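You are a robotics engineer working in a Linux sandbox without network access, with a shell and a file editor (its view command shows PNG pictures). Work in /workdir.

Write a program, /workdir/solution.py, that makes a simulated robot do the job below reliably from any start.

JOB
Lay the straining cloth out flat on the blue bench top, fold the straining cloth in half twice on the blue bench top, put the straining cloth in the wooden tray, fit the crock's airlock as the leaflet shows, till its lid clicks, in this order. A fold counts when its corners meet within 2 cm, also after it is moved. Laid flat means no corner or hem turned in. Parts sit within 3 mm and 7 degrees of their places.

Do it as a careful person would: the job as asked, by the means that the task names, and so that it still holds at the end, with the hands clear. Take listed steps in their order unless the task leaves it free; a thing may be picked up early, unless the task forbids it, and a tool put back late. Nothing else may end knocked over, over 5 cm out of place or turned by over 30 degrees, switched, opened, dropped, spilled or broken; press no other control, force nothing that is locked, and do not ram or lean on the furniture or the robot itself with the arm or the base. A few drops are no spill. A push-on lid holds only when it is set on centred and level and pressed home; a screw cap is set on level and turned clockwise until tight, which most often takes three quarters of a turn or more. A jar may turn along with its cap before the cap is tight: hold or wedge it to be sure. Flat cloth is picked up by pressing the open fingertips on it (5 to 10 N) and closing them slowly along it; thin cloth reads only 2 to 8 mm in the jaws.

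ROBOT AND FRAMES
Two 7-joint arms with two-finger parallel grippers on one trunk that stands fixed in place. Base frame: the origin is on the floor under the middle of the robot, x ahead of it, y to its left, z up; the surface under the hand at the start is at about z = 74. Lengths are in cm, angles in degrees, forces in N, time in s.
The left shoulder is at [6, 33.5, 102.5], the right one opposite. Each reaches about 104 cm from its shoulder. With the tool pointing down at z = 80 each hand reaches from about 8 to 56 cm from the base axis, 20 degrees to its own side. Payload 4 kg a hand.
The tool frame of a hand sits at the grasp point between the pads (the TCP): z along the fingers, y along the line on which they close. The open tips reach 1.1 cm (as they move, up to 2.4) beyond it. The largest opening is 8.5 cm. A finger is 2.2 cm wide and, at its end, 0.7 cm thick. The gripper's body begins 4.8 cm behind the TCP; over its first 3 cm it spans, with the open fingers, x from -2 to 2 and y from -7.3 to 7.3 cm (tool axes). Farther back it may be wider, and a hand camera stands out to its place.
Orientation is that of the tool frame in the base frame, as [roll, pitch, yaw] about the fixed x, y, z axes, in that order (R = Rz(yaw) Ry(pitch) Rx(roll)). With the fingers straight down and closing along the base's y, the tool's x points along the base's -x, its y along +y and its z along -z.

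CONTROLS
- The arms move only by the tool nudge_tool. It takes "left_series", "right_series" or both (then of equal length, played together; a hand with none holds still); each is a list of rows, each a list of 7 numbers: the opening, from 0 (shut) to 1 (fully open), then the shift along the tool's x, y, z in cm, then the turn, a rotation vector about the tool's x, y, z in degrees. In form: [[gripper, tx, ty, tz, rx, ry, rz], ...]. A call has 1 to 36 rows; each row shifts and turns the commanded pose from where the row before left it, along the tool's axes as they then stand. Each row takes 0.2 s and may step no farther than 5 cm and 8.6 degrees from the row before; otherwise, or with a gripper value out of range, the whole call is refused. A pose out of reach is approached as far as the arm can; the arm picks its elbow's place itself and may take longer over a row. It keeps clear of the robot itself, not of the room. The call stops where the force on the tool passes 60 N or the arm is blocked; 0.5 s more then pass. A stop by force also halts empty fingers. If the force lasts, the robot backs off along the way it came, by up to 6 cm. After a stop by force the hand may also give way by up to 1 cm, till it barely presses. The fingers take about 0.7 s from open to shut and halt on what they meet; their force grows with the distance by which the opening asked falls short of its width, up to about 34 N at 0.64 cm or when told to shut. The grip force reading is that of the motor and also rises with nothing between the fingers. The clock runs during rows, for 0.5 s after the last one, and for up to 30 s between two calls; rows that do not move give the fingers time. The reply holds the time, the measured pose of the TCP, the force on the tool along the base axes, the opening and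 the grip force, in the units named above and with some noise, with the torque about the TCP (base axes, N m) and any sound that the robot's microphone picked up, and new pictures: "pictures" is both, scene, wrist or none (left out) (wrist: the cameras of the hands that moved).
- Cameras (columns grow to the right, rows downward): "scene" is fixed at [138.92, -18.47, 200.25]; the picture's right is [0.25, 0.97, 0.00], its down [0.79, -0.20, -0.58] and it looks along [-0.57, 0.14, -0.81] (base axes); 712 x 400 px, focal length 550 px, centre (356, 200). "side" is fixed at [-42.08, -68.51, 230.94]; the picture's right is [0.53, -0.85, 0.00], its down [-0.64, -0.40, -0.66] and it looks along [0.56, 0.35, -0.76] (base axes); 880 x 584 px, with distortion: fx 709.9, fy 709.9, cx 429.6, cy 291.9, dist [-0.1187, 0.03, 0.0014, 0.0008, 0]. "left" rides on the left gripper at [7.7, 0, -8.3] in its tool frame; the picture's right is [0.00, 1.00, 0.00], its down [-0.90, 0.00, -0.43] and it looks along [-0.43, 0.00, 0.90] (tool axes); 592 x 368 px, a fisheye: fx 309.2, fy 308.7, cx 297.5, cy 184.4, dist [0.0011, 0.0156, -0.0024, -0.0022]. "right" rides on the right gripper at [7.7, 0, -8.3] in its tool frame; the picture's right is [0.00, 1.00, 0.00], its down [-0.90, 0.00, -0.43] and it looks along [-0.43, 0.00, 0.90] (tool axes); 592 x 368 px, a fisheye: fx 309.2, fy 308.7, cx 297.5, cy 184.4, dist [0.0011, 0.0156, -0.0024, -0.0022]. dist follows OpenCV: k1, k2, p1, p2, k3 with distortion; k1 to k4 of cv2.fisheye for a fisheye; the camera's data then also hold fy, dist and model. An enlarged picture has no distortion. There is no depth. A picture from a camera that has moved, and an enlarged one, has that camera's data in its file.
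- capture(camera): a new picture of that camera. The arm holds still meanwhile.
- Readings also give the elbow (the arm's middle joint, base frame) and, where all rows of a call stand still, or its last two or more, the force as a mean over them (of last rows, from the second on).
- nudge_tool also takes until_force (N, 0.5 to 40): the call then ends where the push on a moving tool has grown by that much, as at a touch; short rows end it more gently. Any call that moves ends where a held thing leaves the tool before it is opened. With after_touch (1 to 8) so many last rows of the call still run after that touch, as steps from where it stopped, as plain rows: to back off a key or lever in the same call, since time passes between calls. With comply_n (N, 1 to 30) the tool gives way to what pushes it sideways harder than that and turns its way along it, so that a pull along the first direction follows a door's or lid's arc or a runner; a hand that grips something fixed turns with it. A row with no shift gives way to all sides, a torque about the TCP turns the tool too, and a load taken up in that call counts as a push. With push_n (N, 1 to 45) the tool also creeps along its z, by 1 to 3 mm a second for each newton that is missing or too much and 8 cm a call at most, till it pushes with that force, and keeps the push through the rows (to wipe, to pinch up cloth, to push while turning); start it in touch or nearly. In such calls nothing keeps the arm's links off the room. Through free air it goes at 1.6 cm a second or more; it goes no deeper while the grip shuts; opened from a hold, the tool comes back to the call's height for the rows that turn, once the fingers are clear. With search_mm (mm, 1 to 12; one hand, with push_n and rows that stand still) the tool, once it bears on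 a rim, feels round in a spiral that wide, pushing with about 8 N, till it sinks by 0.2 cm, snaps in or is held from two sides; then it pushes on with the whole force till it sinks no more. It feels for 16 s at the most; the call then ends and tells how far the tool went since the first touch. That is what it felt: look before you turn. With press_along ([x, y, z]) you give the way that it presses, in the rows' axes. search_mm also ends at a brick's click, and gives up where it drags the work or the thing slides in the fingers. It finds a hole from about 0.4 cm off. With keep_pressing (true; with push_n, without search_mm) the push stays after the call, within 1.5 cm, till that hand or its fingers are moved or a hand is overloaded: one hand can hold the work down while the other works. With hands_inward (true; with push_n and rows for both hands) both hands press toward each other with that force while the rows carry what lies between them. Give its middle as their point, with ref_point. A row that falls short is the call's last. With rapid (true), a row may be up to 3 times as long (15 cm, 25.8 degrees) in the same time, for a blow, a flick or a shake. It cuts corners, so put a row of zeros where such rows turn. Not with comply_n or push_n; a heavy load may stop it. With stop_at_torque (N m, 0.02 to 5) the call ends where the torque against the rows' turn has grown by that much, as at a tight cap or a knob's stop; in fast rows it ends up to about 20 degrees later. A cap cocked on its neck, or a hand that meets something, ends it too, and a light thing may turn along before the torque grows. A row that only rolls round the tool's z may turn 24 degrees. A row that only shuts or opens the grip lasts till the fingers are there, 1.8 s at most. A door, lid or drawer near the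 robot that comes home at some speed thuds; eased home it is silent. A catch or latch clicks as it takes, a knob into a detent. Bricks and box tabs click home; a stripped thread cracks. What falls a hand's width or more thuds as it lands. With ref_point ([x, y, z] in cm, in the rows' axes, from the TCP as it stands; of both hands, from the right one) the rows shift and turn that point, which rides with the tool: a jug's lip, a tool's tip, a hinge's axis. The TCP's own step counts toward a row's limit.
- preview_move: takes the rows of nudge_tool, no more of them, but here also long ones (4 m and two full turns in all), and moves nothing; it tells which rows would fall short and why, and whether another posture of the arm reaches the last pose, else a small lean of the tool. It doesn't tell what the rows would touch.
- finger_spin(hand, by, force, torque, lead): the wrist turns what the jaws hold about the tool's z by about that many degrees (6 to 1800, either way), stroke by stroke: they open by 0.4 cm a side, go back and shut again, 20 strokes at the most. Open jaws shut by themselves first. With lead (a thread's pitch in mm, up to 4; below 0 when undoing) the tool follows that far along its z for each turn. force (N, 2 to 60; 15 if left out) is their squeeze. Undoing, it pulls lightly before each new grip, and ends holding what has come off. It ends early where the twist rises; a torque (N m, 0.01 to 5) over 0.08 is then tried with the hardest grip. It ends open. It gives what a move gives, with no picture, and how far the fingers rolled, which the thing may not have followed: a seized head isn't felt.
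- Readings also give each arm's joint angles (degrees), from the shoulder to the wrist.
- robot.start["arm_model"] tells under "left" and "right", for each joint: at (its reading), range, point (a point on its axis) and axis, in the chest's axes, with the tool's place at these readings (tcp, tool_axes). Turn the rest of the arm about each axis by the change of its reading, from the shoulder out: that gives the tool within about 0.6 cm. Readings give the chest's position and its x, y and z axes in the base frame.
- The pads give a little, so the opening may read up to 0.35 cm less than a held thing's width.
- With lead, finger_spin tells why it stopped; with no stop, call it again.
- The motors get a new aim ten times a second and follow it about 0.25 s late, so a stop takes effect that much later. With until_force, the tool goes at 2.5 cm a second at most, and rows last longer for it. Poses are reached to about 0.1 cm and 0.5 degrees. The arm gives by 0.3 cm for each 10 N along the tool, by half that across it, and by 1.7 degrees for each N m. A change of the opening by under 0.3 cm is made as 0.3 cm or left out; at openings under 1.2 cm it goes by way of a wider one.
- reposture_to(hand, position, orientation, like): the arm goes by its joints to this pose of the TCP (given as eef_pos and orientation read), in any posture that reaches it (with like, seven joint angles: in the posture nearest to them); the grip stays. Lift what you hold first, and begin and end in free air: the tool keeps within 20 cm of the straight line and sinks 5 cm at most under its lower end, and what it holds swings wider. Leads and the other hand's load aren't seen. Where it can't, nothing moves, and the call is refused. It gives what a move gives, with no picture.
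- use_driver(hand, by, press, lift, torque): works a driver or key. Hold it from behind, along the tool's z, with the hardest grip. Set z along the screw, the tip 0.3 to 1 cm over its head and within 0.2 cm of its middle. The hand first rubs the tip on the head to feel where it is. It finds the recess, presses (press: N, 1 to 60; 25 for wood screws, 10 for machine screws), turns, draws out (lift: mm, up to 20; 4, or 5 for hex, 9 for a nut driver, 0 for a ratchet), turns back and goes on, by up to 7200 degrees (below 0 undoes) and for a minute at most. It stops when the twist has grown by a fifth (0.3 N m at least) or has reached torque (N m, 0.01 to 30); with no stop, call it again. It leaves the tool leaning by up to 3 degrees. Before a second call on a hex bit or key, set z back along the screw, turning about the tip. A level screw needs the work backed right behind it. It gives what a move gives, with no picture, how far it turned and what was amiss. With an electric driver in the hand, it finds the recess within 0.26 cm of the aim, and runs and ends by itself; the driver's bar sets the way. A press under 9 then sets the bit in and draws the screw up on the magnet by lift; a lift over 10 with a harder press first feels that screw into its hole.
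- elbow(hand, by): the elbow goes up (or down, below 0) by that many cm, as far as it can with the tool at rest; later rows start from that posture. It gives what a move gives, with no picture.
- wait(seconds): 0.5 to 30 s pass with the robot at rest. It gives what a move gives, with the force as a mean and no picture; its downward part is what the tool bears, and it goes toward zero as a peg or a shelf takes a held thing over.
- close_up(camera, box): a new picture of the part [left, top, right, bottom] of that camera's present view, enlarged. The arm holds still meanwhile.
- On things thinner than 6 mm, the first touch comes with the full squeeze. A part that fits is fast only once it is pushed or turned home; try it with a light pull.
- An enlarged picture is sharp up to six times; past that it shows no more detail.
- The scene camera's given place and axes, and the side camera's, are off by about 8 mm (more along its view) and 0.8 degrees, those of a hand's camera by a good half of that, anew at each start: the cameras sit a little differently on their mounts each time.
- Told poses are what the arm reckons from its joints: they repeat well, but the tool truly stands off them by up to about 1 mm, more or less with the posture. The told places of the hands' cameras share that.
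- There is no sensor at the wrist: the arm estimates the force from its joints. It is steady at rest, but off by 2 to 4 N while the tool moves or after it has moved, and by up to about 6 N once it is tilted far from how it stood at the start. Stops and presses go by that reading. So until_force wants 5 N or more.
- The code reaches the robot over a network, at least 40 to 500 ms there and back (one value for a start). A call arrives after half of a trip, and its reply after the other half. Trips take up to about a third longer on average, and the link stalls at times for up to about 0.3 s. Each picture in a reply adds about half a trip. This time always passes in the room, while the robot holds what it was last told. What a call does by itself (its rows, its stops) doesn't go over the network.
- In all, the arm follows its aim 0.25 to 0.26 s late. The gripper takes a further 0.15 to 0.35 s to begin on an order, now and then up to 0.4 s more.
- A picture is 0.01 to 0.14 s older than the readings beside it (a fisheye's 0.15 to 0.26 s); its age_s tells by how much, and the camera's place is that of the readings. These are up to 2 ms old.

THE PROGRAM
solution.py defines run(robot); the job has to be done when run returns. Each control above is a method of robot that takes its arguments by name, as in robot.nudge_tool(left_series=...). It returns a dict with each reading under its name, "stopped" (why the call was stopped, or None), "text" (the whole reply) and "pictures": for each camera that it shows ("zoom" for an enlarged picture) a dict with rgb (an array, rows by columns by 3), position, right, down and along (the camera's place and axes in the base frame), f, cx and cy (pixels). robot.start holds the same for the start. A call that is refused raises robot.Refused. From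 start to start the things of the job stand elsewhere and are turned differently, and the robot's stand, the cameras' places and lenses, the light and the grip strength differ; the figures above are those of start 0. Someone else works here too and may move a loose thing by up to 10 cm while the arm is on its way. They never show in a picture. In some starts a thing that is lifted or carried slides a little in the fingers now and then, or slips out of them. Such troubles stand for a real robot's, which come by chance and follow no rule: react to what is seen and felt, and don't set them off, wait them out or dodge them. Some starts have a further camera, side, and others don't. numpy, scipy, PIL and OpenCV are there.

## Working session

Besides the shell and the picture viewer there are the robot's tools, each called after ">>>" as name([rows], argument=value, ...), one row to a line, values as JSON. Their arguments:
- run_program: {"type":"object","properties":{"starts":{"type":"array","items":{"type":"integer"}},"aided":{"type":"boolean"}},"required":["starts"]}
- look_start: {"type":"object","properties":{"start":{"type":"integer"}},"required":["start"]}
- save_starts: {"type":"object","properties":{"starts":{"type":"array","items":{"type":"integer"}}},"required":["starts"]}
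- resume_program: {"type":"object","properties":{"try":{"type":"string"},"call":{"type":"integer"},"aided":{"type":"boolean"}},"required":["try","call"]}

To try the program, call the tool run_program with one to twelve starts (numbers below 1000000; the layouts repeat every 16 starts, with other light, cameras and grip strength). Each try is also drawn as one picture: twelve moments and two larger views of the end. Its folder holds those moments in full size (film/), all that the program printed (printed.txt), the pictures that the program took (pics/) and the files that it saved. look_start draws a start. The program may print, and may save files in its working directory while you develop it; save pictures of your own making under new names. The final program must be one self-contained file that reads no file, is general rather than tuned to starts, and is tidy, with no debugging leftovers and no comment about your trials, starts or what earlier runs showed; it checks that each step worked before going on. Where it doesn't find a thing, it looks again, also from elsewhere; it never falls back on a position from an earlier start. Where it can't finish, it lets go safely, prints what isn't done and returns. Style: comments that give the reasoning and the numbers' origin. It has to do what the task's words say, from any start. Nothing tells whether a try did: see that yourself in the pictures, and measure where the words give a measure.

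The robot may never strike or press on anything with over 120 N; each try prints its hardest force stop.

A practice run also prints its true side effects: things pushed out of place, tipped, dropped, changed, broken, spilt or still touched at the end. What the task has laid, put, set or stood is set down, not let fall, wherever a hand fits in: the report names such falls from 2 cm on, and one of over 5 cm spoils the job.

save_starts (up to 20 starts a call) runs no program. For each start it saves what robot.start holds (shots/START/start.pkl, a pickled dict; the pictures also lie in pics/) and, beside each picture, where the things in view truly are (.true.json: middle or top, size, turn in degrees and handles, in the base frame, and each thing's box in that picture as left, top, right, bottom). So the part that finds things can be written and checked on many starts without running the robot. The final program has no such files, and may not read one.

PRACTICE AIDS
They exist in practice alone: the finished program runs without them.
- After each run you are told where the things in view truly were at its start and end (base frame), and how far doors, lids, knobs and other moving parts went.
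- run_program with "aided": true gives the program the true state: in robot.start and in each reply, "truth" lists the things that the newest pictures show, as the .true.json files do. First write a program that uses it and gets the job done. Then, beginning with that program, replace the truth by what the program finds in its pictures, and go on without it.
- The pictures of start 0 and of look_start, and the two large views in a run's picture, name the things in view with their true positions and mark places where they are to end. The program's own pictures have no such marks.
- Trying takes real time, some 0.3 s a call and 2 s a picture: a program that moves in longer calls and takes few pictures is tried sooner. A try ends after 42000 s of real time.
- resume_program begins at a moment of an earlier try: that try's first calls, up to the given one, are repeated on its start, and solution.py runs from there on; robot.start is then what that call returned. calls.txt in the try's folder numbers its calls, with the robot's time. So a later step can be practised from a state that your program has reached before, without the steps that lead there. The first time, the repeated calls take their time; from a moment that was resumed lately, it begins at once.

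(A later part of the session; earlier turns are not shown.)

```bash
cd /workdir; cat dev/wrap.py dv.py kin.py mock2.py mk.sh r.sh cm.py t2.py; nproc; free -g
```

```text
# ================================================================= development wrapper
import pickle, traceback, sys as _sys, time as _time, builtins as _b
np.set_printoptions(precision=2, suppress=True, linewidth=220)
_LOG = open('log.txt', 'w'); _REC = []; _P = None
def print(*a, **k):
    _b.print(*a, file=_LOG, **k); _LOG.flush()
def _where():
    f = _sys._getframe(2); names = []
    while f and f.f_code.co_name != 'run':
        if f.f_code.co_name not in ('play', 'go', 'aim', 'call', '<lambda>', '_run'): names.append(f.f_code.co_name)
        f = f.f_back
    return '<'.join(names[:3])
class Proxy:
    def __init__(s, robot):
        s.r, s.start, s.Refused, s.n, s.T, s.t = robot, robot.start, robot.Refused, 0, {}, 0
        s.truth(robot.start); s.last = robot.start
    def truth(s, r):
        s.now = {t['name'] + ('_top' if 'top' in t else ''): t for t in r.pop('truth', [])}; s.T.update(s.now)
    def __getattr__(s, name):
        def call(**k):
            s.n += 1; w = _where()
            if name == 'close_up' and 'see_cloth' in w and s.last['time'] > CLOTH_CAP: raise TimeoutError('cloth cap')
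            if s.last['time'] > CAP: raise TimeoutError('cap')
            try: r = getattr(s.r, name)(**k)
            except s.r.Refused as e:
                print('  #%d %s %s REFUSED %s' % (s.n, name, w, str(e)[:300])); raise
            if r.get('pictures'):
                s.truth(r); _REC.append(dict(n=s.n, where=w, pictures=r['pictures'], truth=s.now, pose={h: (s.last[h + '_eef_pos'], s.last[h + '_orientation'], s.last[h + '_finger_gap']) for h in HANDS}))
                pickle.dump(_REC[-1], open('rec%03d.pkl' % s.n, 'wb')); _REC.pop()
                print('  #%d %s %s' % (s.n, name, w))
            elif 'left_eef_pos' in r:
                s.last = r; hs = [h for h in HANDS if h + '_series' in k or k.get('hand') == h]
                extra = [l[:230] for l in r['text'].split('\n') if l and not l.startswith(('left_', 'right_', 'time', 'chest', 'left joints', 'right joints', 'stops so far'))]
                print('  #%d t%.1f %s' % (s.n, r['time'], w), *['%s p%s F%s g%.2f/%d J%s' % (h[0], np.round(r[h + '_eef_pos'], 1).tolist(), np.round(r[h + '_contact_force']).astype(int).tolist(), r[h + '_finger_gap'], r[h + '_gripper_force'], np.round(r[h + '_joint angles']).astype(int).tolist()) for h in hs], *extra, sep=' | ')
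            return r
        return call
def _cloth():
    t = _P.now.get('straining cloth')
    return 'TRUE %s top %s open %s' % (t['own_corners'], t['top_z'], t['lies_open']) if t else 'no truth'
def peek(tag):
    if not PEEK: return
    cam = 'side' if 'side' in _P.start['pictures'] else 'scene'
    _P.capture(camera=cam); print('PEEK', tag, _cloth())
def note(cloth, outline):
    print('SEEN', cloth and 'open %.2f' % cloth.open, outline and 'angle %.1f size %s gaps %s sides %s spill %.1f corners %s' % (outline.angle, outline.size, outline.gaps.round(1), sides_of(outline).round(1), outline.spill, outline.corners.round(1).tolist()), '\n    ', _cloth())
    if cloth is not None and _P.n:
        P = cloth.plan; im = P.rgb.copy(); px = lambda p: tuple(((p - P.origin) * P.density).astype(int)[::-1].tolist())
        for p in cloth.rim[::4]: cv2.circle(im, px(p), 1, (0, 0, 0), -1)
        for k in range(4 if outline else 0): cv2.line(im, px(outline.corners[k]), px(outline.corners[k - 1]), (0, 255, 0), 1)
        cv2.imwrite('c%03d.jpg' % _P.n, im[::-1, ::-1, ::-1])
def note_round(guess, circle, free):
    near = sorted((t for t in _P.now.values() if 'foot_top_z' in t), key=lambda t: distance(np.r_[t['centre'][:2], t['foot_top_z'][1]], guess))[:1]
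    print('ROUND guess', np.array(guess), 'got', circle.centre, 'axis', circle.axis, '%.2f' % circle.support, free and ('free', free.centre, round(float(free.support), 2)), [(t['name'], t['centre'], t['foot_top_z'], t['tilt']) for t in near])
_run, _cloth_job = run, put_cloth_away
def put_cloth_away(site, to_do):
    try:
        if DO_CLOTH: _cloth_job(site, to_do)
    except Exception:
        print('CLOTH FAILED', traceback.format_exc())
    print('CLOTH END', _P.last['time'], to_do, _P.T.get('straining cloth'))
def run(robot):
    global _P
    _P = Proxy(robot)
    try: _run(_P)
    except Exception: print('CRASH', traceback.format_exc())
    print('END', _P.last['time'])
PEEK = DO_CLOTH = True

CLOTH_CAP, CAP = 430, 620
import pickle,glob,sys,os,numpy as np,cv2
sys.path.insert(0,'/workdir')
from mont import mont
for _f in sorted(glob.glob('/workdir/src/*.py')): exec(compile(open(_f).read(),_f,'exec'))
def pose_of(d,gap=8.52):
    r=np.array(d['right']);dn=np.array(d['down']);al=np.array(d['along'])
    A=np.c_[[0,1,0],[-0.903,0,-0.43],[-0.43,0,0.903]]
    R=np.c_[r,dn,al]@np.linalg.inv(A); u,_,vt=np.linalg.svd(R); R=u@vt
    return Way(np.array(d['position'])-R@CAMERA,R,gap)
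def truth(rep):
    return {t['name'] + ('_top' if 'top' in t else ''): t for t in rep.get('truth',[])}
_C={}
def old(run,s):
    R=pickle.load(open('/workdir/runs/%s_start%d/rec.pkl'%(run,s),'rb')); D=dict(R); T={}
    for t,r in R[:10 if run=='012' else 2][::-1]: T.update(truth(r))
    f='/tmp/err_%s_%d.pkl'%(run,s)
    if os.path.exists(f): E=pickle.load(open(f,'rb'))
    else:
        E={}
        for h in HANDS:
            ds=[r['pictures'][h] for t,r in R if t.endswith(h) and h in r['pictures']]
            E[h]=mount_error(dict(ds[0],rgb=np.mean([d['rgb'] for d in ds],0)),pose_of(ds[0]))
        pickle.dump(E,open(f,'wb'))
    return R,T,E
S012=[0,1,2,3,4,5,7,8,9,11,13,14]; S011=[0,1,2,3,4,5,6,7,8,10,11,14]
def show(im): return np.ascontiguousarray(im[::-1,::-1,::-1])
def rec(run,s,n): return pickle.load(open('/workdir/runs/%s_start%d/rec%03d.pkl'%(run,s,n),'rb'))
def recs(run,s,key=''):
    out=[pickle.load(open(f,'rb')) for f in sorted(glob.glob('/workdir/runs/%s_start%d/rec*.pkl'%(run,s)))]
    return [r for r in out if key in r['where']]
def pose_in(r,h):
    p,o,g=r['pose'][h]; return Way(np.array(p),Rot.from_euler('xyz',o,degrees=True).as_matrix(),g)
def errs(run,s):
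    f='/tmp/err_%s_%d.pkl'%(run,s)
    if not os.path.exists(f):
        R=recs(run,s,'whole<survey'); E={}
        for h in HANDS:
            ds=[r for r in R if h in r['pictures']]
            E[h]=mount_error(dict(ds[-1]['pictures'][h],rgb=np.mean([d['pictures'][h]['rgb'] for d in ds],0)),pose_in(ds[-1],h))
        pickle.dump(E,open(f,'wb'))
    return pickle.load(open(f,'rb'))
def pic_of(run,s,r,h=None):
    k=next(iter(r['pictures'])); h=h or (k if k in HANDS else min(HANDS,key=lambda h:distance(r['pose'][h][0],r['pictures'][k]['position'])))
    return Picture(r['pictures'][k],pose_in(r,h),errs(run,s)[h])
LAY=pickle.load(open('/tmp/layouts.pkl','rb'))
def bench_of(s):
    tb=LAY[s%16]['blue bench top_top']['top']; return Bench(tb[0]-34.8,tb[1]-62.8,tb[1]+62.8)
import pickle,numpy as np,math
from scipy.spatial.transform import Rotation as Rot
D=pickle.load(open('/workdir/shots/0/start.pkl','rb'))
def fk(h,q):
    m=D['arm_model'][h]; R=np.eye(3); t=np.array(D['chest position'],float); P=[];A=[]
    for a,p,dq in zip(m['axis'],m['point'],np.array(q)-m['at']):
        a=np.array(a);p=np.array(p); P.append(R@p+t); A.append(R@a)
        Q=Rot.from_rotvec(a*math.radians(dq)).as_matrix(); t=t+R@(p-Q@p); R=R@Q
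    return R@m['tcp']+t,R@np.array(m['tool_axes']).T,np.array(P),np.array(A)
def ik(h,q,p,R,n=25):
    q=np.array(q,float)
    for i in range(n):
        p0,R0,P,A=fk(h,q); e=np.r_[p-p0,20*Rot.from_matrix(R@R0.T).as_rotvec()]
        J=np.r_[np.cross(A,p0-P).T,20*A.T]; Ji=J.T@np.linalg.inv(J@J.T+0.5*np.eye(6))
        g=np.r_[np.cross(A[:3],P[3]-P[:3])[:,2],0,0,0,0]*0.004
        dq=Ji@e+(np.eye(7)-Ji@J)@g; q=q+np.degrees(dq)*min(1,0.3/np.abs(dq).max())
    return q,np.linalg.norm(e)
def side(h,alpha,theta,roll):
    """fingers point alpha from +x toward the other hand, theta below level; roll 0: camera far side, 90: on top, 180: near side"""
    s=1 if h=='right' else -1; a=math.radians(alpha*s); t=math.radians(theta)
    z=np.array([math.cos(a)*math.cos(t),math.sin(a)*math.cos(t),-math.sin(t)]); far=s*np.array([math.sin(a),-math.cos(a),0]); top=np.array([math.cos(a)*math.sin(t),math.sin(a)*math.sin(t),math.cos(t)])
    x=far*math.cos(math.radians(roll))+top*math.sin(math.radians(roll)); return np.c_[x,np.cross(z,x),z]
if __name__=='__main__':
    np.set_printoptions(precision=0,suppress=True,linewidth=200)
    import json
    c=json.load(open('start0/pics/000_side.json'))
    import cv2
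    def ray(u,v,z):
        n=cv2.undistortPoints(np.array([[[u,v]]],float),np.array([[709.9,0,429.6],[0,709.9,291.9],[0,0,1]]),np.array([-0.1187,0.03,0.0014,0.0008,0]))[0,0]
        d=np.array(c['right'])*n[0]+np.array(c['down'])*n[1]+np.array(c['along']); o=np.array(c['position']); return o+d*(z-o[2])/d[2]
    for uv in ((268,515),(128,428),(487,541),(190,392),(410,555)): print(uv,ray(*uv,74))
    for h in ('left','right'):
      sg=1 if h=='left' else -1
      for edge in (33,43):
        for y0 in (-10,-20):
          for al,th in ((70,15),(70,30),(55,30)):
            for r0,r1 in ((180,0),(0,-180)):
                q=[0,20,0,90,0,70,0]; q,e=ik(h,q,np.array([45,sg*25,100.]),side(h,90,90,0),60)
                p=np.array([edge-2,y0+sg*9,75.])
                for k in np.linspace(0,1,8): q,e=ik(h,q,np.array([45,sg*25,100.])*(1-k)+p*k,side(h,90+(al-90)*k,90+(th-90)*k,r0*k),8)
                q1,e1=ik(h,q,p,side(h,al,th,r0),30); P=fk(h,q1)[2]; q=q1
                for k in np.linspace(0,1,10): q,e=ik(h,q,p+[25*k,0,15*math.sin(math.pi*k)],side(h,al+(90-al)*k,th+(50-th)*k,r0+(r1-r0)*k),8)
                print(h[0],edge,y0,al,th,r0,q1,'wrist',P[5],'elbow',P[3],'->',q)
import sys,pickle,json,types,collections
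from dv import *
import kin
import dv; G=dv.__dict__
G["peek"]=G["note"]=lambda *a:None
NAMES={'crock':'cider crock','ring':'green neck ring','lid':'red airlock lid','block':'drilled block','bung':'rubber bung','cup':'airlock cup','float':'yellow float'}
LIM=np.array([175,126,175,145,175,117,175])
def where():
    f=sys._getframe(2); n=[]
    while f and f.f_code.co_name!='run':
        if f.f_code.co_name not in('play','go','aim','<lambda>'): n.append(f.f_code.co_name)
        f=f.f_back
    return n[0] if n else 'run'
class Mock:
    class Refused(Exception): pass
    def __init__(s,i):
        s.T=pickle.load(open('/tmp/layouts.pkl','rb'))[i]; s.start=pickle.load(open('shots/%d/start.pkl'%i,'rb')); s.st=dict(s.start,stopped=None,text='snap'); s.bad=collections.defaultdict(float); s.times=collections.defaultdict(float)
        s.q={h:np.array(s.start[h+'_joint angles']) for h in HANDS}; tb=s.T['blue bench top_top']['top']; s.bench=Bench(tb[0]-34.8,tb[1]-62.8,tb[1]+62.8)
        s.things={n:np.array(s.T[m]['centre'][:2]) for n,m in NAMES.items()}; s.solid=0.3; s.site=None; s.name=None
    def flag(s,k,v):
        if v>0: s.bad[k]=max(s.bad[k],round(float(v),1))
    def nudge_tool(s,**k):
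        json.dumps(k); w=where(); hs=[h for h in HANDS if h+'_series' in k]; n=len(k[hs[0]+'_series']); assert 0<n<=36
        if w=='insert' and 'until_force' in k: pass
        cur={h:Way(np.array(s.st[h+'_eef_pos']),Rot.from_euler('xyz',s.st[h+'_orientation'],degrees=True).as_matrix(),s.st[h+'_finger_gap']) for h in HANDS}
        if w=='pinch_pass' and 'until_force' in k: n=2
        for j in range(n):
            for h in hs:
                r=k[h+'_series'][j]; assert 0<=r[0]<=1 and np.linalg.norm(r[1:4])<=5 and np.linalg.norm(r[4:])<=8.6,r
                c=cur[h]; cur[h]=c=Way(c.p+c.R@r[1:4],c.R@Rot.from_rotvec(r[4:],degrees=True).as_matrix(),r[0]*8.5)
                q0=s.q[h]; s.q[h],e=kin.ik(h,q0,c.p,c.R,4)
                s.flag((w,h,'ik'),e-1); s.flag((w,h,'jump'),abs(s.q[h]-q0).max()-45)
                for a in range(7): s.flag((w,h,'j%d'%(a+1)),abs(s.q[h][a])-LIM[a])
                if s.site and s.site.tray:
                    s.flag((w,h,'things'),0.7-clearance(c,posts_of({a:b for a,b in s.site.things.items() if a!=s.name})))
                    if w!='move_tray': s.flag((w,h,'tray'),0.2-clearance(c,tray_posts(s.site.tray)))
                C,r=hand_balls(c); C,r=C[[3,4,8,9]+list(range(10,18))],r[[3,4,8,9]+list(range(10,18))]
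                dx,dz=s.bench.edge-C[:,0],C[:,2]-TOP
                s.flag((w,h,'bench'),0.1-(np.where((dx>0)&(dz>0),np.hypot(dx,dz),np.maximum(dx,dz))-r).min())
                P=kin.fk(h,s.q[h])[2]; s.flag((w,h,'wall'),P[3:,1].max()+7-s.bench.left)
                s.flag((w,h,'trunk'),16-np.hypot(*P[5,:2]))
            s.flag((w,'hands'),2-hands_apart(cur['left'],cur['right']))
        for h in hs:
            s.st[h+'_eef_pos']=list(cur[h].p); s.st[h+'_orientation']=list(Rot.from_matrix(cur[h].R).as_euler('xyz',degrees=True)); s.st[h+'_joint angles']=list(s.q[h])
            solid={'move_tray':0.75}.get(w,0.3) if s.name is None else width_of(PARTS[s.name])
            s.st[h+'_finger_gap']=max(solid,cur[h].gap); s.st[h+'_gripper_force']=22
        dt=n*0.2+0.75; s.st['time']+=dt; s.times[w]+=dt; return dict(s.st)
    def reposture_to(s,hand,position,orientation,like):
        s.flag(('reposture',hand,str(s.q[hand].round())),1); s.q[hand]=kin.ik(hand,like,np.array(position),downward(),40)[0]
        s.st[hand+'_eef_pos']=position; s.st[hand+'_orientation']=orientation; s.st[hand+'_joint angles']=list(s.q[hand]); return dict(s.st)
    def capture(s,camera): s.st['time']+=0.6; return s.start
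    def close_up(s,camera,box): s.st['time']+=0.6; return {'pictures':{'zoom':s.start['pictures'][camera]}}
class FakeCloth:
    def __init__(s,centre,size,angle=0,open=1,gaps=(0,0,0,0)):
        s.centre=np.array(centre,float); s.size=np.array(size,float); s.angle=angle; s.open=open; s.gaps=np.array(gaps,float); s.mask=None; s.plan=s
        s.corners=s.centre+spun(np.array([(-1,1),(-1,-1),(1,-1),(1,1)])*s.size/2,angle)
        s.rim=np.concatenate([np.linspace(s.corners[k-1],s.corners[k],100) for k in range(4)])
    def at(s,m,p): return (abs(spun(p-s.centre,-s.angle))<s.size/2).all(-1)*1.0
    def outline(s,sizes): return Outline(s.corners,s.angle,s.size,s.gaps,0)
    def hem_ends(s): return [(s.centre+(3,8),np.array([0,1.])),(s.centre+(-2,-8),np.array([0,-1.]))]
def trial(i,deep):
    M=Mock(i); b=M.bench; e=b.edge; t=M.T['wooden tray_top']; tray=Tray(np.array(t['top'][:2]),wrap(t['yaw'],90),np.array([26.5,26.5]))
    heap=FakeCloth(M.T['straining cloth']['centre'][:2],(17,19),0,0.24)
    G['find_bench']=lambda p:b; G['find_tray']=lambda p,_:M.site.tray if M.site else tray; G['edge_near']=lambda *a:e
    G['find_things']=lambda p,b,known=(),skip=():{a:c for a,c in M.things.items() if a not in skip}
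    Eyes.calibrate=lambda s,h:s.plain[h][1:]
    Site.cloth_in=lambda s,*a:(setattr(M,'site',s),M.cloth)[1]; M.cloth=heap
    def seq(lane):
        D,W=(LENGTH,WIDTH) if deep else (WIDTH,LENGTH)
        yield heap
        yield FakeCloth((e+22,lane),(D,W),10,0.7,(4,5,1,2))
        yield FakeCloth((e+22,lane),(D,W),-5,0.7,(3,3,9,9))
        yield FakeCloth((e+22,lane),(D,W),-5,0.8,(1,9,9,1))
        yield FakeCloth((e+22,lane),(D,W),4,0.9,(1,1,3,3))
        yield FakeCloth((e+40-D/2,lane),(D,W))
        yield FakeCloth((e-2.8+D/2,lane),(D,W))
        yield FakeCloth((e-2.8+D*0.75,lane),(D/2,W))
        yield FakeCloth((e-2.8+W/2,lane),(W,D/2))
        yield FakeCloth((e-2.8+W*0.75,lane),(W/2,D/2))
        yield FakeCloth((e-2.8+W*0.25,lane),(W/2,D/2))
    cl=ClothWork.choose_lane0 if hasattr(ClothWork,'choose_lane0') else ClothWork.choose_lane; ClothWork.choose_lane0=cl
    def choose(s): M.lane=cl(s); M.seq=seq(M.lane); return M.lane
    ClothWork.choose_lane=choose
    sc=getattr(Site,'sc0',Site.see_cloth); Site.sc0=sc
    def see(s): M.cloth=next(M.seq); return sc(s)
    Site.see_cloth=see; ClothWork.check_in_tray=lambda *a:None
    def locate(s,guess,edges,reach,rise=0,axis=UP,**k):
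        s.eyes.enlarged('left',guess,4); return Circle(guess,axis,0.2 if M.name=='cup' and guess[2]<82 and M.T['airlock cup']['tilt']>45 else 0.9)
    Airlock.locate=locate
    G['lying_cup']=lambda plan:(lambda u:(M.things['cup']+2.9*u,u))(heading(-6) if i==2 else unit(M.things['float']-M.things['cup']))
    f0=getattr(Airlock,'f0',Airlock.fit); Airlock.f0=f0
    def fit(s,name): M.name=name; f0(s,name)
    Airlock.fit=fit
    G['print']=lambda *a,**k:M.out.append(a); M.out=[]
    run(M)
    import builtins
    builtins.print(i,'edge %.1f yb %.0f lane %.0f t %.0f'%(e,b.left-62.8,M.lane-b.left+62.8,M.st['time']),[o for o in M.out if o[0] not in('lane','sunk')],'\n    ',' '.join('%s=%s'%('.'.join(k),v) for k,v in M.bad.items()))
    return M
if __name__=='__main__':
    from multiprocessing import Pool
    def one(a): 
        M=trial(*a); return dict(M.times)
    with Pool(os.cpu_count()) as p: r=p.map(one,[(i,int(sys.argv[1])) for i in (map(int,sys.argv[2:]) if sys.argv[2:] else range(15))])
    print({k:round(v) for k,v in r[0].items()})
#!/bin/bash
# mk.sh dev [extra.py] | final
cd /workdir
if [ "$1" = final ]; then cat src/*.py | grep -v '#DEV$' > solution.py; else cat src/*.py dev/wrap.py $2 > solution.py; fi
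python3 -m py_compile solution.py && wc -l solution.py; awk 'length>120{print FILENAME": "FNR}' src/*.py
#!/bin/bash
cd /workdir; PYTHONPATH=/workdir:$PYTHONPATH python3 "$@"
import sys,glob,cv2,numpy as np
# cm.py run starts... : one row of cloth looks per start
run=sys.argv[1]; rows=[]; W=int(sys.argv[2]); n=1200//W
for s in sys.argv[3:]:
    fs=sorted(glob.glob('runs/%s_start%s/c*.jpg'%(run,s))); ims=[]
    for f in fs:
        im=cv2.resize(cv2.imread(f),(W,W),interpolation=cv2.INTER_AREA); cv2.putText(im,'%s:%s'%(s,f[-7:-4]),(2,12),0,0.45,(0,0,255),1); ims.append(im)
    while len(ims)%n: ims.append(np.zeros((W,W,3),np.uint8))
    rows+=[np.hstack(ims[k:k+n]) for k in range(0,len(ims),n)]
cv2.imwrite('v/cm.png',np.vstack(rows))
from dv import *
import kin
np.set_printoptions(precision=0,suppress=True,linewidth=200)
def ik(h,q,p,R,W,lam,wr,bias,n=12):
    q=np.array(q,float)
    for i in range(n):
        p0,R0,P,A=kin.fk(h,q); e=np.r_[p-p0,wr*Rot.from_matrix(R@R0.T).as_rotvec()]
        if np.linalg.norm(e)<0.02: break
        J=np.r_[np.cross(A,p0-P).T,wr*A.T]; Ji=(W[:,None]*J.T)@np.linalg.inv(J@(W[:,None]*J.T)+lam*np.eye(6))
        dq=Ji@e+(np.eye(7)-Ji@J)@(bias(q,P,A)); q=q+np.degrees(dq)*min(1,0.3/np.abs(dq).max())
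    return q
class A0(Arms):
    def __init__(s,h,q):
        p,R=kin.fk(h,q)[:2]; s.p={};s.R={};s.turn={};s.opening={h:0}; s.aim_from(h,p,R,roll=0)
def poses(h,q,ways):
    a=A0(h,q); out=[]
    for w in ways(a):
        p,R=a.p[h],a.R[h]
        for r in a.rows_to({h:w},4.5)[h]:
            p,R=p+R@r[1:4],R@Rot.from_rotvec(r[4:],degrees=True).as_matrix(); out.append((p,R))
    return out
cases=[('left',[23,37,-8,104,-6,34,-26],(42.1-1.45,10.3-2.5+.9),[-43,80,-34,124,-73,29,99]),('right',[11,33,0,112,-18,34,6],(40.65,-22.7),[-42,70,-6,114,-58,61,90]),
('left',[41,37,-12,106,1,30,-49],(30.75,-2.7),[-16,87,-25,141,-125,54,149]),('right',[-20,26,-15,130,-7,26,11],(30.75,-34.7),[-71,70,-14,110,-26,61,77]),
('left',[45,51,-16,74,8,48,-58],(35.7,-16),[-18,114,-70,126,-7,-35,32]),('right',[-8,33,26,117,-34,43,57],(35.7,-47.5),[-66,74,-6,82,-28,86,73])]
for h,q0,xy,q1 in cases:
    print(h,'true',np.array(q1))
    P=poses(h,np.array(q0,float),lambda a:[a.raised(h,98)]+face_approach(h,np.array(xy)))
    for name,W,bias in (('plain',np.ones(7),lambda q,P,A:np.zeros(7)),('up',np.ones(7),lambda q,P,A:np.r_[np.cross(A[:3],P[3]-P[:3])[:,2],0,0,0,0]*0.001),('mid',np.ones(7),lambda q,P,A:-np.radians(q)*0.01)):
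        q=np.array(q0,float)
        for p,R in P: q=ik(h,q,p,R,W,0.5,20,bias)
        print('    ',name,q)
2
               total        used        free      shared  buff/cache   available
Mem:               3           0           3           0           0           3
Swap:              0           0           0
```

```bash
cd /workdir; python3 cm.py 015 200 0 1 2 3 4; cp v/cm.png v/cm_a.png; python3 cm.py 015 200 5 6 7 8 10 11 14; cp v/cm.png v/cm_b.png; for s in 0 1 2 3 4 5 6 7 8 10 11 14; do echo "== $s"; grep -E "SEEN|Laying|Starting|Taking|CLOTH|Error" runs/015_start$s/log.txt | cut -c1-130 | grep -v "CLOTH END"; done
```

```text
== 0
Starting over with the cloth: the tray is not to be seen
Starting over with the cloth: the tray is not to be seen
Starting over with the cloth: the tray is not to be seen
CLOTH FAILED Traceback (most recent call last):
    if DO_CLOTH: _cloth_job(site, to_do)
== 1
SEEN open 0.31 None 
Laying the cloth flat: the left hand did not get where it should
SEEN open 0.31 None 
SEEN open 0.81 angle 3.0 size [38.5 34.4] gaps [0.4 0.3 7.9 3.3] sides [ 0.5 -2.1  0.   0.4] spill 0.3 corners [[39.2, -1.5], [43.
Laying the cloth flat: the fingers missed a corner
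CLOTH FAILED Traceback (most recent call last):
    if DO_CLOTH: _cloth_job(site, to_do)
IndexError: index 1038 is out of bounds for axis 1 with size 1034
== 2
Starting over with the cloth: the right hand did not get where it should
SEEN open 0.29 None 
SEEN open 0.69 angle 4.5 size [38.5 34.4] gaps [0.4 7.3 9.  5.6] sides [0.2 0.  0.  0.3] spill 0.3 corners [[44.1, -8.1], [47.1, -
SEEN open 0.83 angle 0.5 size [38.5 34.4] gaps [1.8 0.3 1.6 4.1] sides [ 0.2  0.1 -1.1 -1.2] spill 0.3 corners [[43.0, -3.8], [42.
SEEN open 1.02 angle -0.5 size [38.5 34.4] gaps [0.4 0.8 0.4 0.6] sides [ 0.1  0.9 -1.1  1.1] spill 1.1 corners [[39.1, -6.3], [38
CLOTH FAILED Traceback (most recent call last):
    if DO_CLOTH: _cloth_job(site, to_do)
IndexError: index 1041 is out of bounds for axis 1 with size 1034
== 3
SEEN open 0.23 None 
SEEN open 0.61 angle 24.5 size [38.5 34.4] gaps [ 0.1 11.3 11.3  4.6] sides [-0.2  0.   0.   0. ] spill 0.2 corners [[44.8, -16.2]
SEEN open 0.62 angle -18.0 size [34.4 38.5] gaps [ 5.5  0.1 11.7 10.6] sides [ 0.  -0.3  0.   0. ] spill 0.4 corners [[50.3, 3.4],
SEEN open 0.80 angle -8.0 size [34.4 38.5] gaps [0.1 0.1 4.8 8.7] sides [ 0.2 -0.4  0.  -0.6] spill 0.6 corners [[54.5, 5.8], [48.
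SEEN open 1.02 angle -0.5 size [34.4 38.5] gaps [0.2 0.4 0.  0.2] sides [ 0.3 -0.1  0.9 -0.1] spill 0.6 corners [[43.6, 1.7], [43.
SEEN open 0.91 angle -5.0 size [34.4 38.5] gaps [0.3 4.  0.1 0.2] sides [-0.1 -0.1  0.7  0.2] spill 0.5 corners [[37.8, 1.9], [34.
CLOTH FAILED Traceback (most recent call last):
    if DO_CLOTH: _cloth_job(site, to_do)
IndexError: index 1083 is out of bounds for axis 1 with size 1034
== 4
SEEN open 0.28 None 
SEEN open 0.67 angle 31.0 size [38.5 34.4] gaps [ 0.3  0.1 15.7  8.6] sides [-0.2 -0.4  0.  -1.7] spill 0.4 corners [[45.1, -12.4]
Laying the cloth flat: the right hand did not get where it should
SEEN open 0.51 angle 9.5 size [38.5 34.4] gaps [21.4 16.9  0.2  0.1] sides [ 0.   0.1 -0.1 -0.1] spill 0.8 corners [[31.3, -7.8], 
SEEN open 0.78 angle -2.5 size [38.5 34.4] gaps [0.3 0.5 8.7 7.7] sides [ 0.3 -0.8  0.  -0.1] spill 0.3 corners [[47.4, -0.9], [46
SEEN open 1.02 angle 1.0 size [38.5 34.4] gaps [0.  0.2 0.2 0.3] sides [-0.2  0.4 -0.1  0.9] spill 0.9 corners [[38.0, -2.0], [38.
SEEN open 0.96 angle 0.0 size [38.5 34.4] gaps [1.7 0.1 0.2 0.3] sides [-0.2 -1.9  0.1  0.2] spill 0.3 corners [[36.0, -2.3], [37.
SEEN open 0.88 angle -0.5 size [38.5 34.4] gaps [4.7 5.  0.2 0.3] sides [-0.3 -0.1  0.   0. ] spill 0.1 corners [[33.0, -2.2], [32
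SEEN open 0.92 angle 0.0 size [38.5 34.4] gaps [3.2 3.2 0.2 0.3] sides [ 0.1 -0.1 -0.4  0.2] spill 0.3 corners [[34.6, -2.1], [34.
SEEN open 0.55 angle -0.5 size [19.25 34.4 ] gaps [0.2 0.  1.4 1. ] sides [0.1 1.3 0.6 1.7] spill 1.7 corners [[54.8, -1.2], [54.6
Starting over with the cloth: the corners of the fold do not meet
SEEN open 0.55 angle -1.0 size [38.5 34.4] gaps [17.8 18.   1.3  1. ] sides [0.  0.1 0.3 0.2] spill 0.4 corners [[37.1, -0.9], [36
SEEN open 0.61 angle 5.5 size [38.5 34.4] gaps [13.3 16.3  4.1  1.6] sides [ 0.   0.   0.  -0.3] spill 0.3 corners [[39.7, -4.3], 
SEEN open 0.81 angle 0.0 size [38.5 34.4] gaps [0.1 5.3 7.8 3.3] sides [ 0.1  0.   0.  -0.2] spill 0.6 corners [[41.6, -2.7], [41.
CLOTH FAILED Traceback (most recent call last):
    if DO_CLOTH: _cloth_job(site, to_do)
    if name == 'close_up' and 'see_cloth' in w and s.last['time'] > CLOTH_CAP: raise TimeoutError('cloth cap')
TimeoutError: cloth cap
== 5
SEEN open 0.32 None 
SEEN open 0.69 angle 8.0 size [38.5 34.4] gaps [0.2 7.8 9.3 3.8] sides [0.3 0.  0.  0.3] spill 0.4 corners [[42.0, -9.1], [47.1, -
SEEN open 0.54 angle 37.0 size [38.5 34.4] gaps [11.   0.1  5.  15.5] sides [-0.3 -0.2  0.   0. ] spill 0.3 corners [[28.2, -13.2]
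Laying the cloth flat: the pinch took no cloth
SEEN open 0.53 angle 42.0 size [38.5 34.4] gaps [10.7  0.3  6.  15.1] sides [-1.5 -0.7  0.   0. ] spill 0.6 corners [[27.7, -15.5]
SEEN open 0.57 angle -10.5 size [38.5 34.4] gaps [11.8  0.2  7.2 13. ] sides [0.2 0.6 0.  0. ] spill 0.6 corners [[53.7, 7.9], [46
SEEN open 0.59 angle -23.5 size [34.4 38.5] gaps [16.6  6.   0.2  6.4] sides [-0.   0.2  0.3  0. ] spill 0.4 corners [[51.6, 7.8],
SEEN open 0.21 None 
SEEN open 0.24 None 
SEEN open 0.22 None 
SEEN open 0.42 None 
SEEN open 0.60 angle -3.0 size [38.5 34.4] gaps [10.6  0.2  7.1 14.7] sides [0.3 0.3 0.  0. ] spill 0.6 corners [[48.8, 6.4], [46.
CLOTH FAILED Traceback (most recent call last):
    if DO_CLOTH: _cloth_job(site, to_do)
    if name == 'close_up' and 'see_cloth' in w and s.last['time'] > CLOTH_CAP: raise TimeoutError('cloth cap')
TimeoutError: cloth cap
    if s.last['time'] > CAP: raise TimeoutError('cap')
TimeoutError: cap
== 6
SEEN open 0.28 None 
SEEN open 0.70 angle 19.0 size [38.5 34.4] gaps [ 0.3  7.  11.4  2.6] sides [0.5 0.  0.  0.2] spill 0.8 corners [[39.4, -14.9], [5
SEEN open 0.64 angle -23.0 size [34.4 38.5] gaps [10.1  5.9  0.4  9.6] sides [ 0.   0.  -0.3 -0. ] spill 1.3 corners [[42.1, 7.7],
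SEEN open 0.68 angle 3.0 size [34.4 38.5] gaps [ 6.9  0.2  7.6 10.6] sides [ 0.3 -0.   0.   0. ] spill 0.4 corners [[42.9, 3.2], [
SEEN open 0.76 angle -2.0 size [34.4 38.5] gaps [7.  5.8 0.1 3.5] sides [ 0.   0.4  0.1 -0. ] spill 0.5 corners [[39.8, 3.6], [38.
Laying the cloth flat: a hand does not hold the cloth
SEEN open 0.26 None 
SEEN open 0.54 angle -19.0 size [38.5 34.4] gaps [16.2  0.2  6.3 13. ] sides [-0.   0.3  0.   0. ] spill 0.3 corners [[52.0, 6.7],
SEEN open 0.48 None 
SEEN open 0.82 angle 2.0 size [38.5 34.4] gaps [0.1 4.9 3.1 3. ] sides [-0.1 -2.8  0.   0.2] spill 0.3 corners [[36.4, -5.7], [40.
SEEN open 0.72 angle -2.5 size [38.5 34.4] gaps [0.2 3.7 7.2 6.2] sides [ 0.1 -0.   0.  -0.2] spill 0.3 corners [[42.1, -1.8], [40
SEEN open 0.74 angle 6.5 size [38.5 34.4] gaps [0.1 3.9 7.9 4.5] sides [-0.2  0.   0.  -0.2] spill 0.3 corners [[40.6, -8.1], [44.
SEEN open 0.69 angle 4.5 size [38.5 34.4] gaps [0.2 5.9 9.1 6.5] sides [-0.1  0.   0.  -0.2] spill 0.3 corners [[41.7, -3.4], [44.
CLOTH FAILED Traceback (most recent call last):
    if DO_CLOTH: _cloth_job(site, to_do)
    if name == 'close_up' and 'see_cloth' in w and s.last['time'] > CLOTH_CAP: raise TimeoutError('cloth cap')
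TimeoutError: cloth cap
    if s.last['time'] > CAP: raise TimeoutError('cap')
TimeoutError: cap
== 7
SEEN open 0.23 None 
SEEN open 0.61 angle -15.0 size [38.5 34.4] gaps [ 6.8  0.2  9.7 14.4] sides [0.2 0.1 0.  0. ] spill 0.3 corners [[63.2, 18.3], [5
SEEN open 0.80 angle -3.5 size [38.5 34.4] gaps [0.1 0.3 6.2 6.3] sides [-0.  -1.   0.  -0.4] spill 0.4 corners [[52.3, 10.3], [50
Laying the cloth flat: the fingers missed a corner
SEEN open 0.79 angle -11.5 size [38.5 34.4] gaps [0.2 3.8 5.8 6.6] sides [ 0.3  0.1 -1.8 -0.2] spill 0.3 corners [[46.2, 11.0], [3
SEEN open 0.78 angle -2.5 size [38.5 34.4] gaps [0.4 0.4 7.5 6.9] sides [-0.4 -0.5  0.  -0.7] spill 0.2 corners [[53.1, 10.7], [51
Laying the cloth flat: the fingers missed a corner
CLOTH FAILED Traceback (most recent call last):
    if DO_CLOTH: _cloth_job(site, to_do)
IndexError: index 1036 is out of bounds for axis 1 with size 1034
== 8
SEEN open 0.27 None 
SEEN open 0.62 angle 28.0 size [38.5 34.4] gaps [ 0.4  7.8 15.2  3.6] sides [ 0.3 -0.   0.   0.5] spill 0.3 corners [[43.8, -28.6]
SEEN open 0.63 angle -18.0 size [34.4 38.5] gaps [ 3.7  0.7  8.  13.6] sides [0.6 0.6 0.  0. ] spill 0.4 corners [[49.9, -7.5], [3
SEEN open 0.77 angle -1.0 size [34.4 38.5] gaps [7.8 9.4 0.8 0.2] sides [ 0.   0.  -1.3  0.6] spill 1.6 corners [[43.4, -8.8], [42
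SEEN open 0.75 angle -1.0 size [34.4 38.5] gaps [ 7.4 11.1  2.1  0.3] sides [ 0.   0.  -0.2  0.1] spill 2.5 corners [[42.0, -12.0]
SEEN open 0.71 angle 5.0 size [34.4 38.5] gaps [ 7.2 11.   3.1  0.2] sides [ 0.  -0.  -0.3 -0.3] spill 0.3 corners [[43.2, -13.8],
SEEN open 0.71 angle -2.0 size [34.4 38.5] gaps [ 7.5 10.5  1.9  0.1] sides [ 0.  0.  0. -0.] spill 0.8 corners [[43.6, -10.6], [4
SEEN open 0.73 angle 4.0 size [34.4 38.5] gaps [ 7.4 11.2  3.9  0.9] sides [-0.   0.   0.  -0.3] spill 0.5 corners [[42.6, -13.2],
SEEN open 0.26 None 
SEEN open 0.35 None 
SEEN open 0.89 angle 3.0 size [38.5 34.4] gaps [0.3 0.1 4.2 5.2] sides [-0.  -0.1  0.  -0.3] spill 0.1 corners [[42.8, -14.6], [44
Laying the cloth flat: the fingers missed a corner
CLOTH FAILED Traceback (most recent call last):
IndexError: index 1037 is out of bounds for axis 1 with size 1034
    if DO_CLOTH: _cloth_job(site, to_do)
== 10
SEEN open 0.25 None 
SEEN open 0.62 angle -6.5 size [38.5 34.4] gaps [ 1.9  3.9  8.5 10.4] sides [0. 0. 0. 0.] spill 1.0 corners [[51.1, 4.1], [47.2, -
SEEN open 0.84 angle 10.0 size [38.5 34.4] gaps [0.1 0.2 8.2 2. ] sides [-0.2 -0.3  0.  -0.3] spill 0.6 corners [[43.2, -4.5], [49
SEEN open 0.78 angle 3.5 size [38.5 34.4] gaps [7.7 9.3 0.3 0.1] sides [ 0.  -0.1  0.2  0.4] spill 0.6 corners [[36.9, -1.8], [39.
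SEEN open 0.70 angle -2.0 size [38.5 34.4] gaps [ 5.9 13.1  0.5  3.1] sides [-0.  -0.2 -1.4  0. ] spill 0.4 corners [[41.8, 2.0], 
SEEN open 0.85 angle -9.0 size [38.5 34.4] gaps [0.6 2.2 0.6 4.6] sides [ 0.5  0.1 -0.9  0. ] spill 0.5 corners [[44.6, 7.1], [39.
SEEN open 0.80 angle 7.0 size [38.5 34.4] gaps [0.9 0.6 7.8 4.4] sides [-0.4  0.   0.   0. ] spill 0.5 corners [[43.9, -5.6], [48.
SEEN open 0.21 None 
SEEN open 0.42 None 
SEEN open 0.34 None 
SEEN open 0.57 angle 3.0 size [38.5 34.4] gaps [ 0.4 11.  11.5  6.5] sides [0.3 0.  0.  0.4] spill 0.4 corners [[45.2, -6.4], [47.
CLOTH FAILED Traceback (most recent call last):
    if DO_CLOTH: _cloth_job(site, to_do)
    if name == 'close_up' and 'see_cloth' in w and s.last['time'] > CLOTH_CAP: raise TimeoutError('cloth cap')
TimeoutError: cloth cap
== 11
SEEN open 0.28 None 
SEEN open 0.63 angle 7.5 size [38.5 34.4] gaps [ 0.3 10.6 10.9  3.5] sides [-0.1  0.   0.   0.3] spill 1.0 corners [[39.0, -20.9],
SEEN open 0.55 angle -27.5 size [34.4 38.5] gaps [ 0.2 10.9 20.3  5.9] sides [-0.3  0.   0.  -0.1] spill 3.9 corners [[45.9, -14.6
SEEN open 0.71 angle 11.0 size [34.4 38.5] gaps [ 0.2  0.1 13.5  7. ] sides [ 0.8  0.1  0.  -0.7] spill 1.2 corners [[48.4, -15.2]
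Laying the cloth flat: a move was stopped: stopped in row 14 (left hand): the force on the tool passed its limit at 83 N (t
CLOTH FAILED Traceback (most recent call last):
    if DO_CLOTH: _cloth_job(site, to_do)
IndexError: index 1036 is out of bounds for axis 1 with size 1034
== 14
Starting over with the cloth: the tray is not to be seen
Starting over with the cloth: the tray is not to be seen
Starting over with the cloth: the tray is not to be seen
CLOTH FAILED Traceback (most recent call last):
    if DO_CLOTH: _cloth_job(site, to_do)
```

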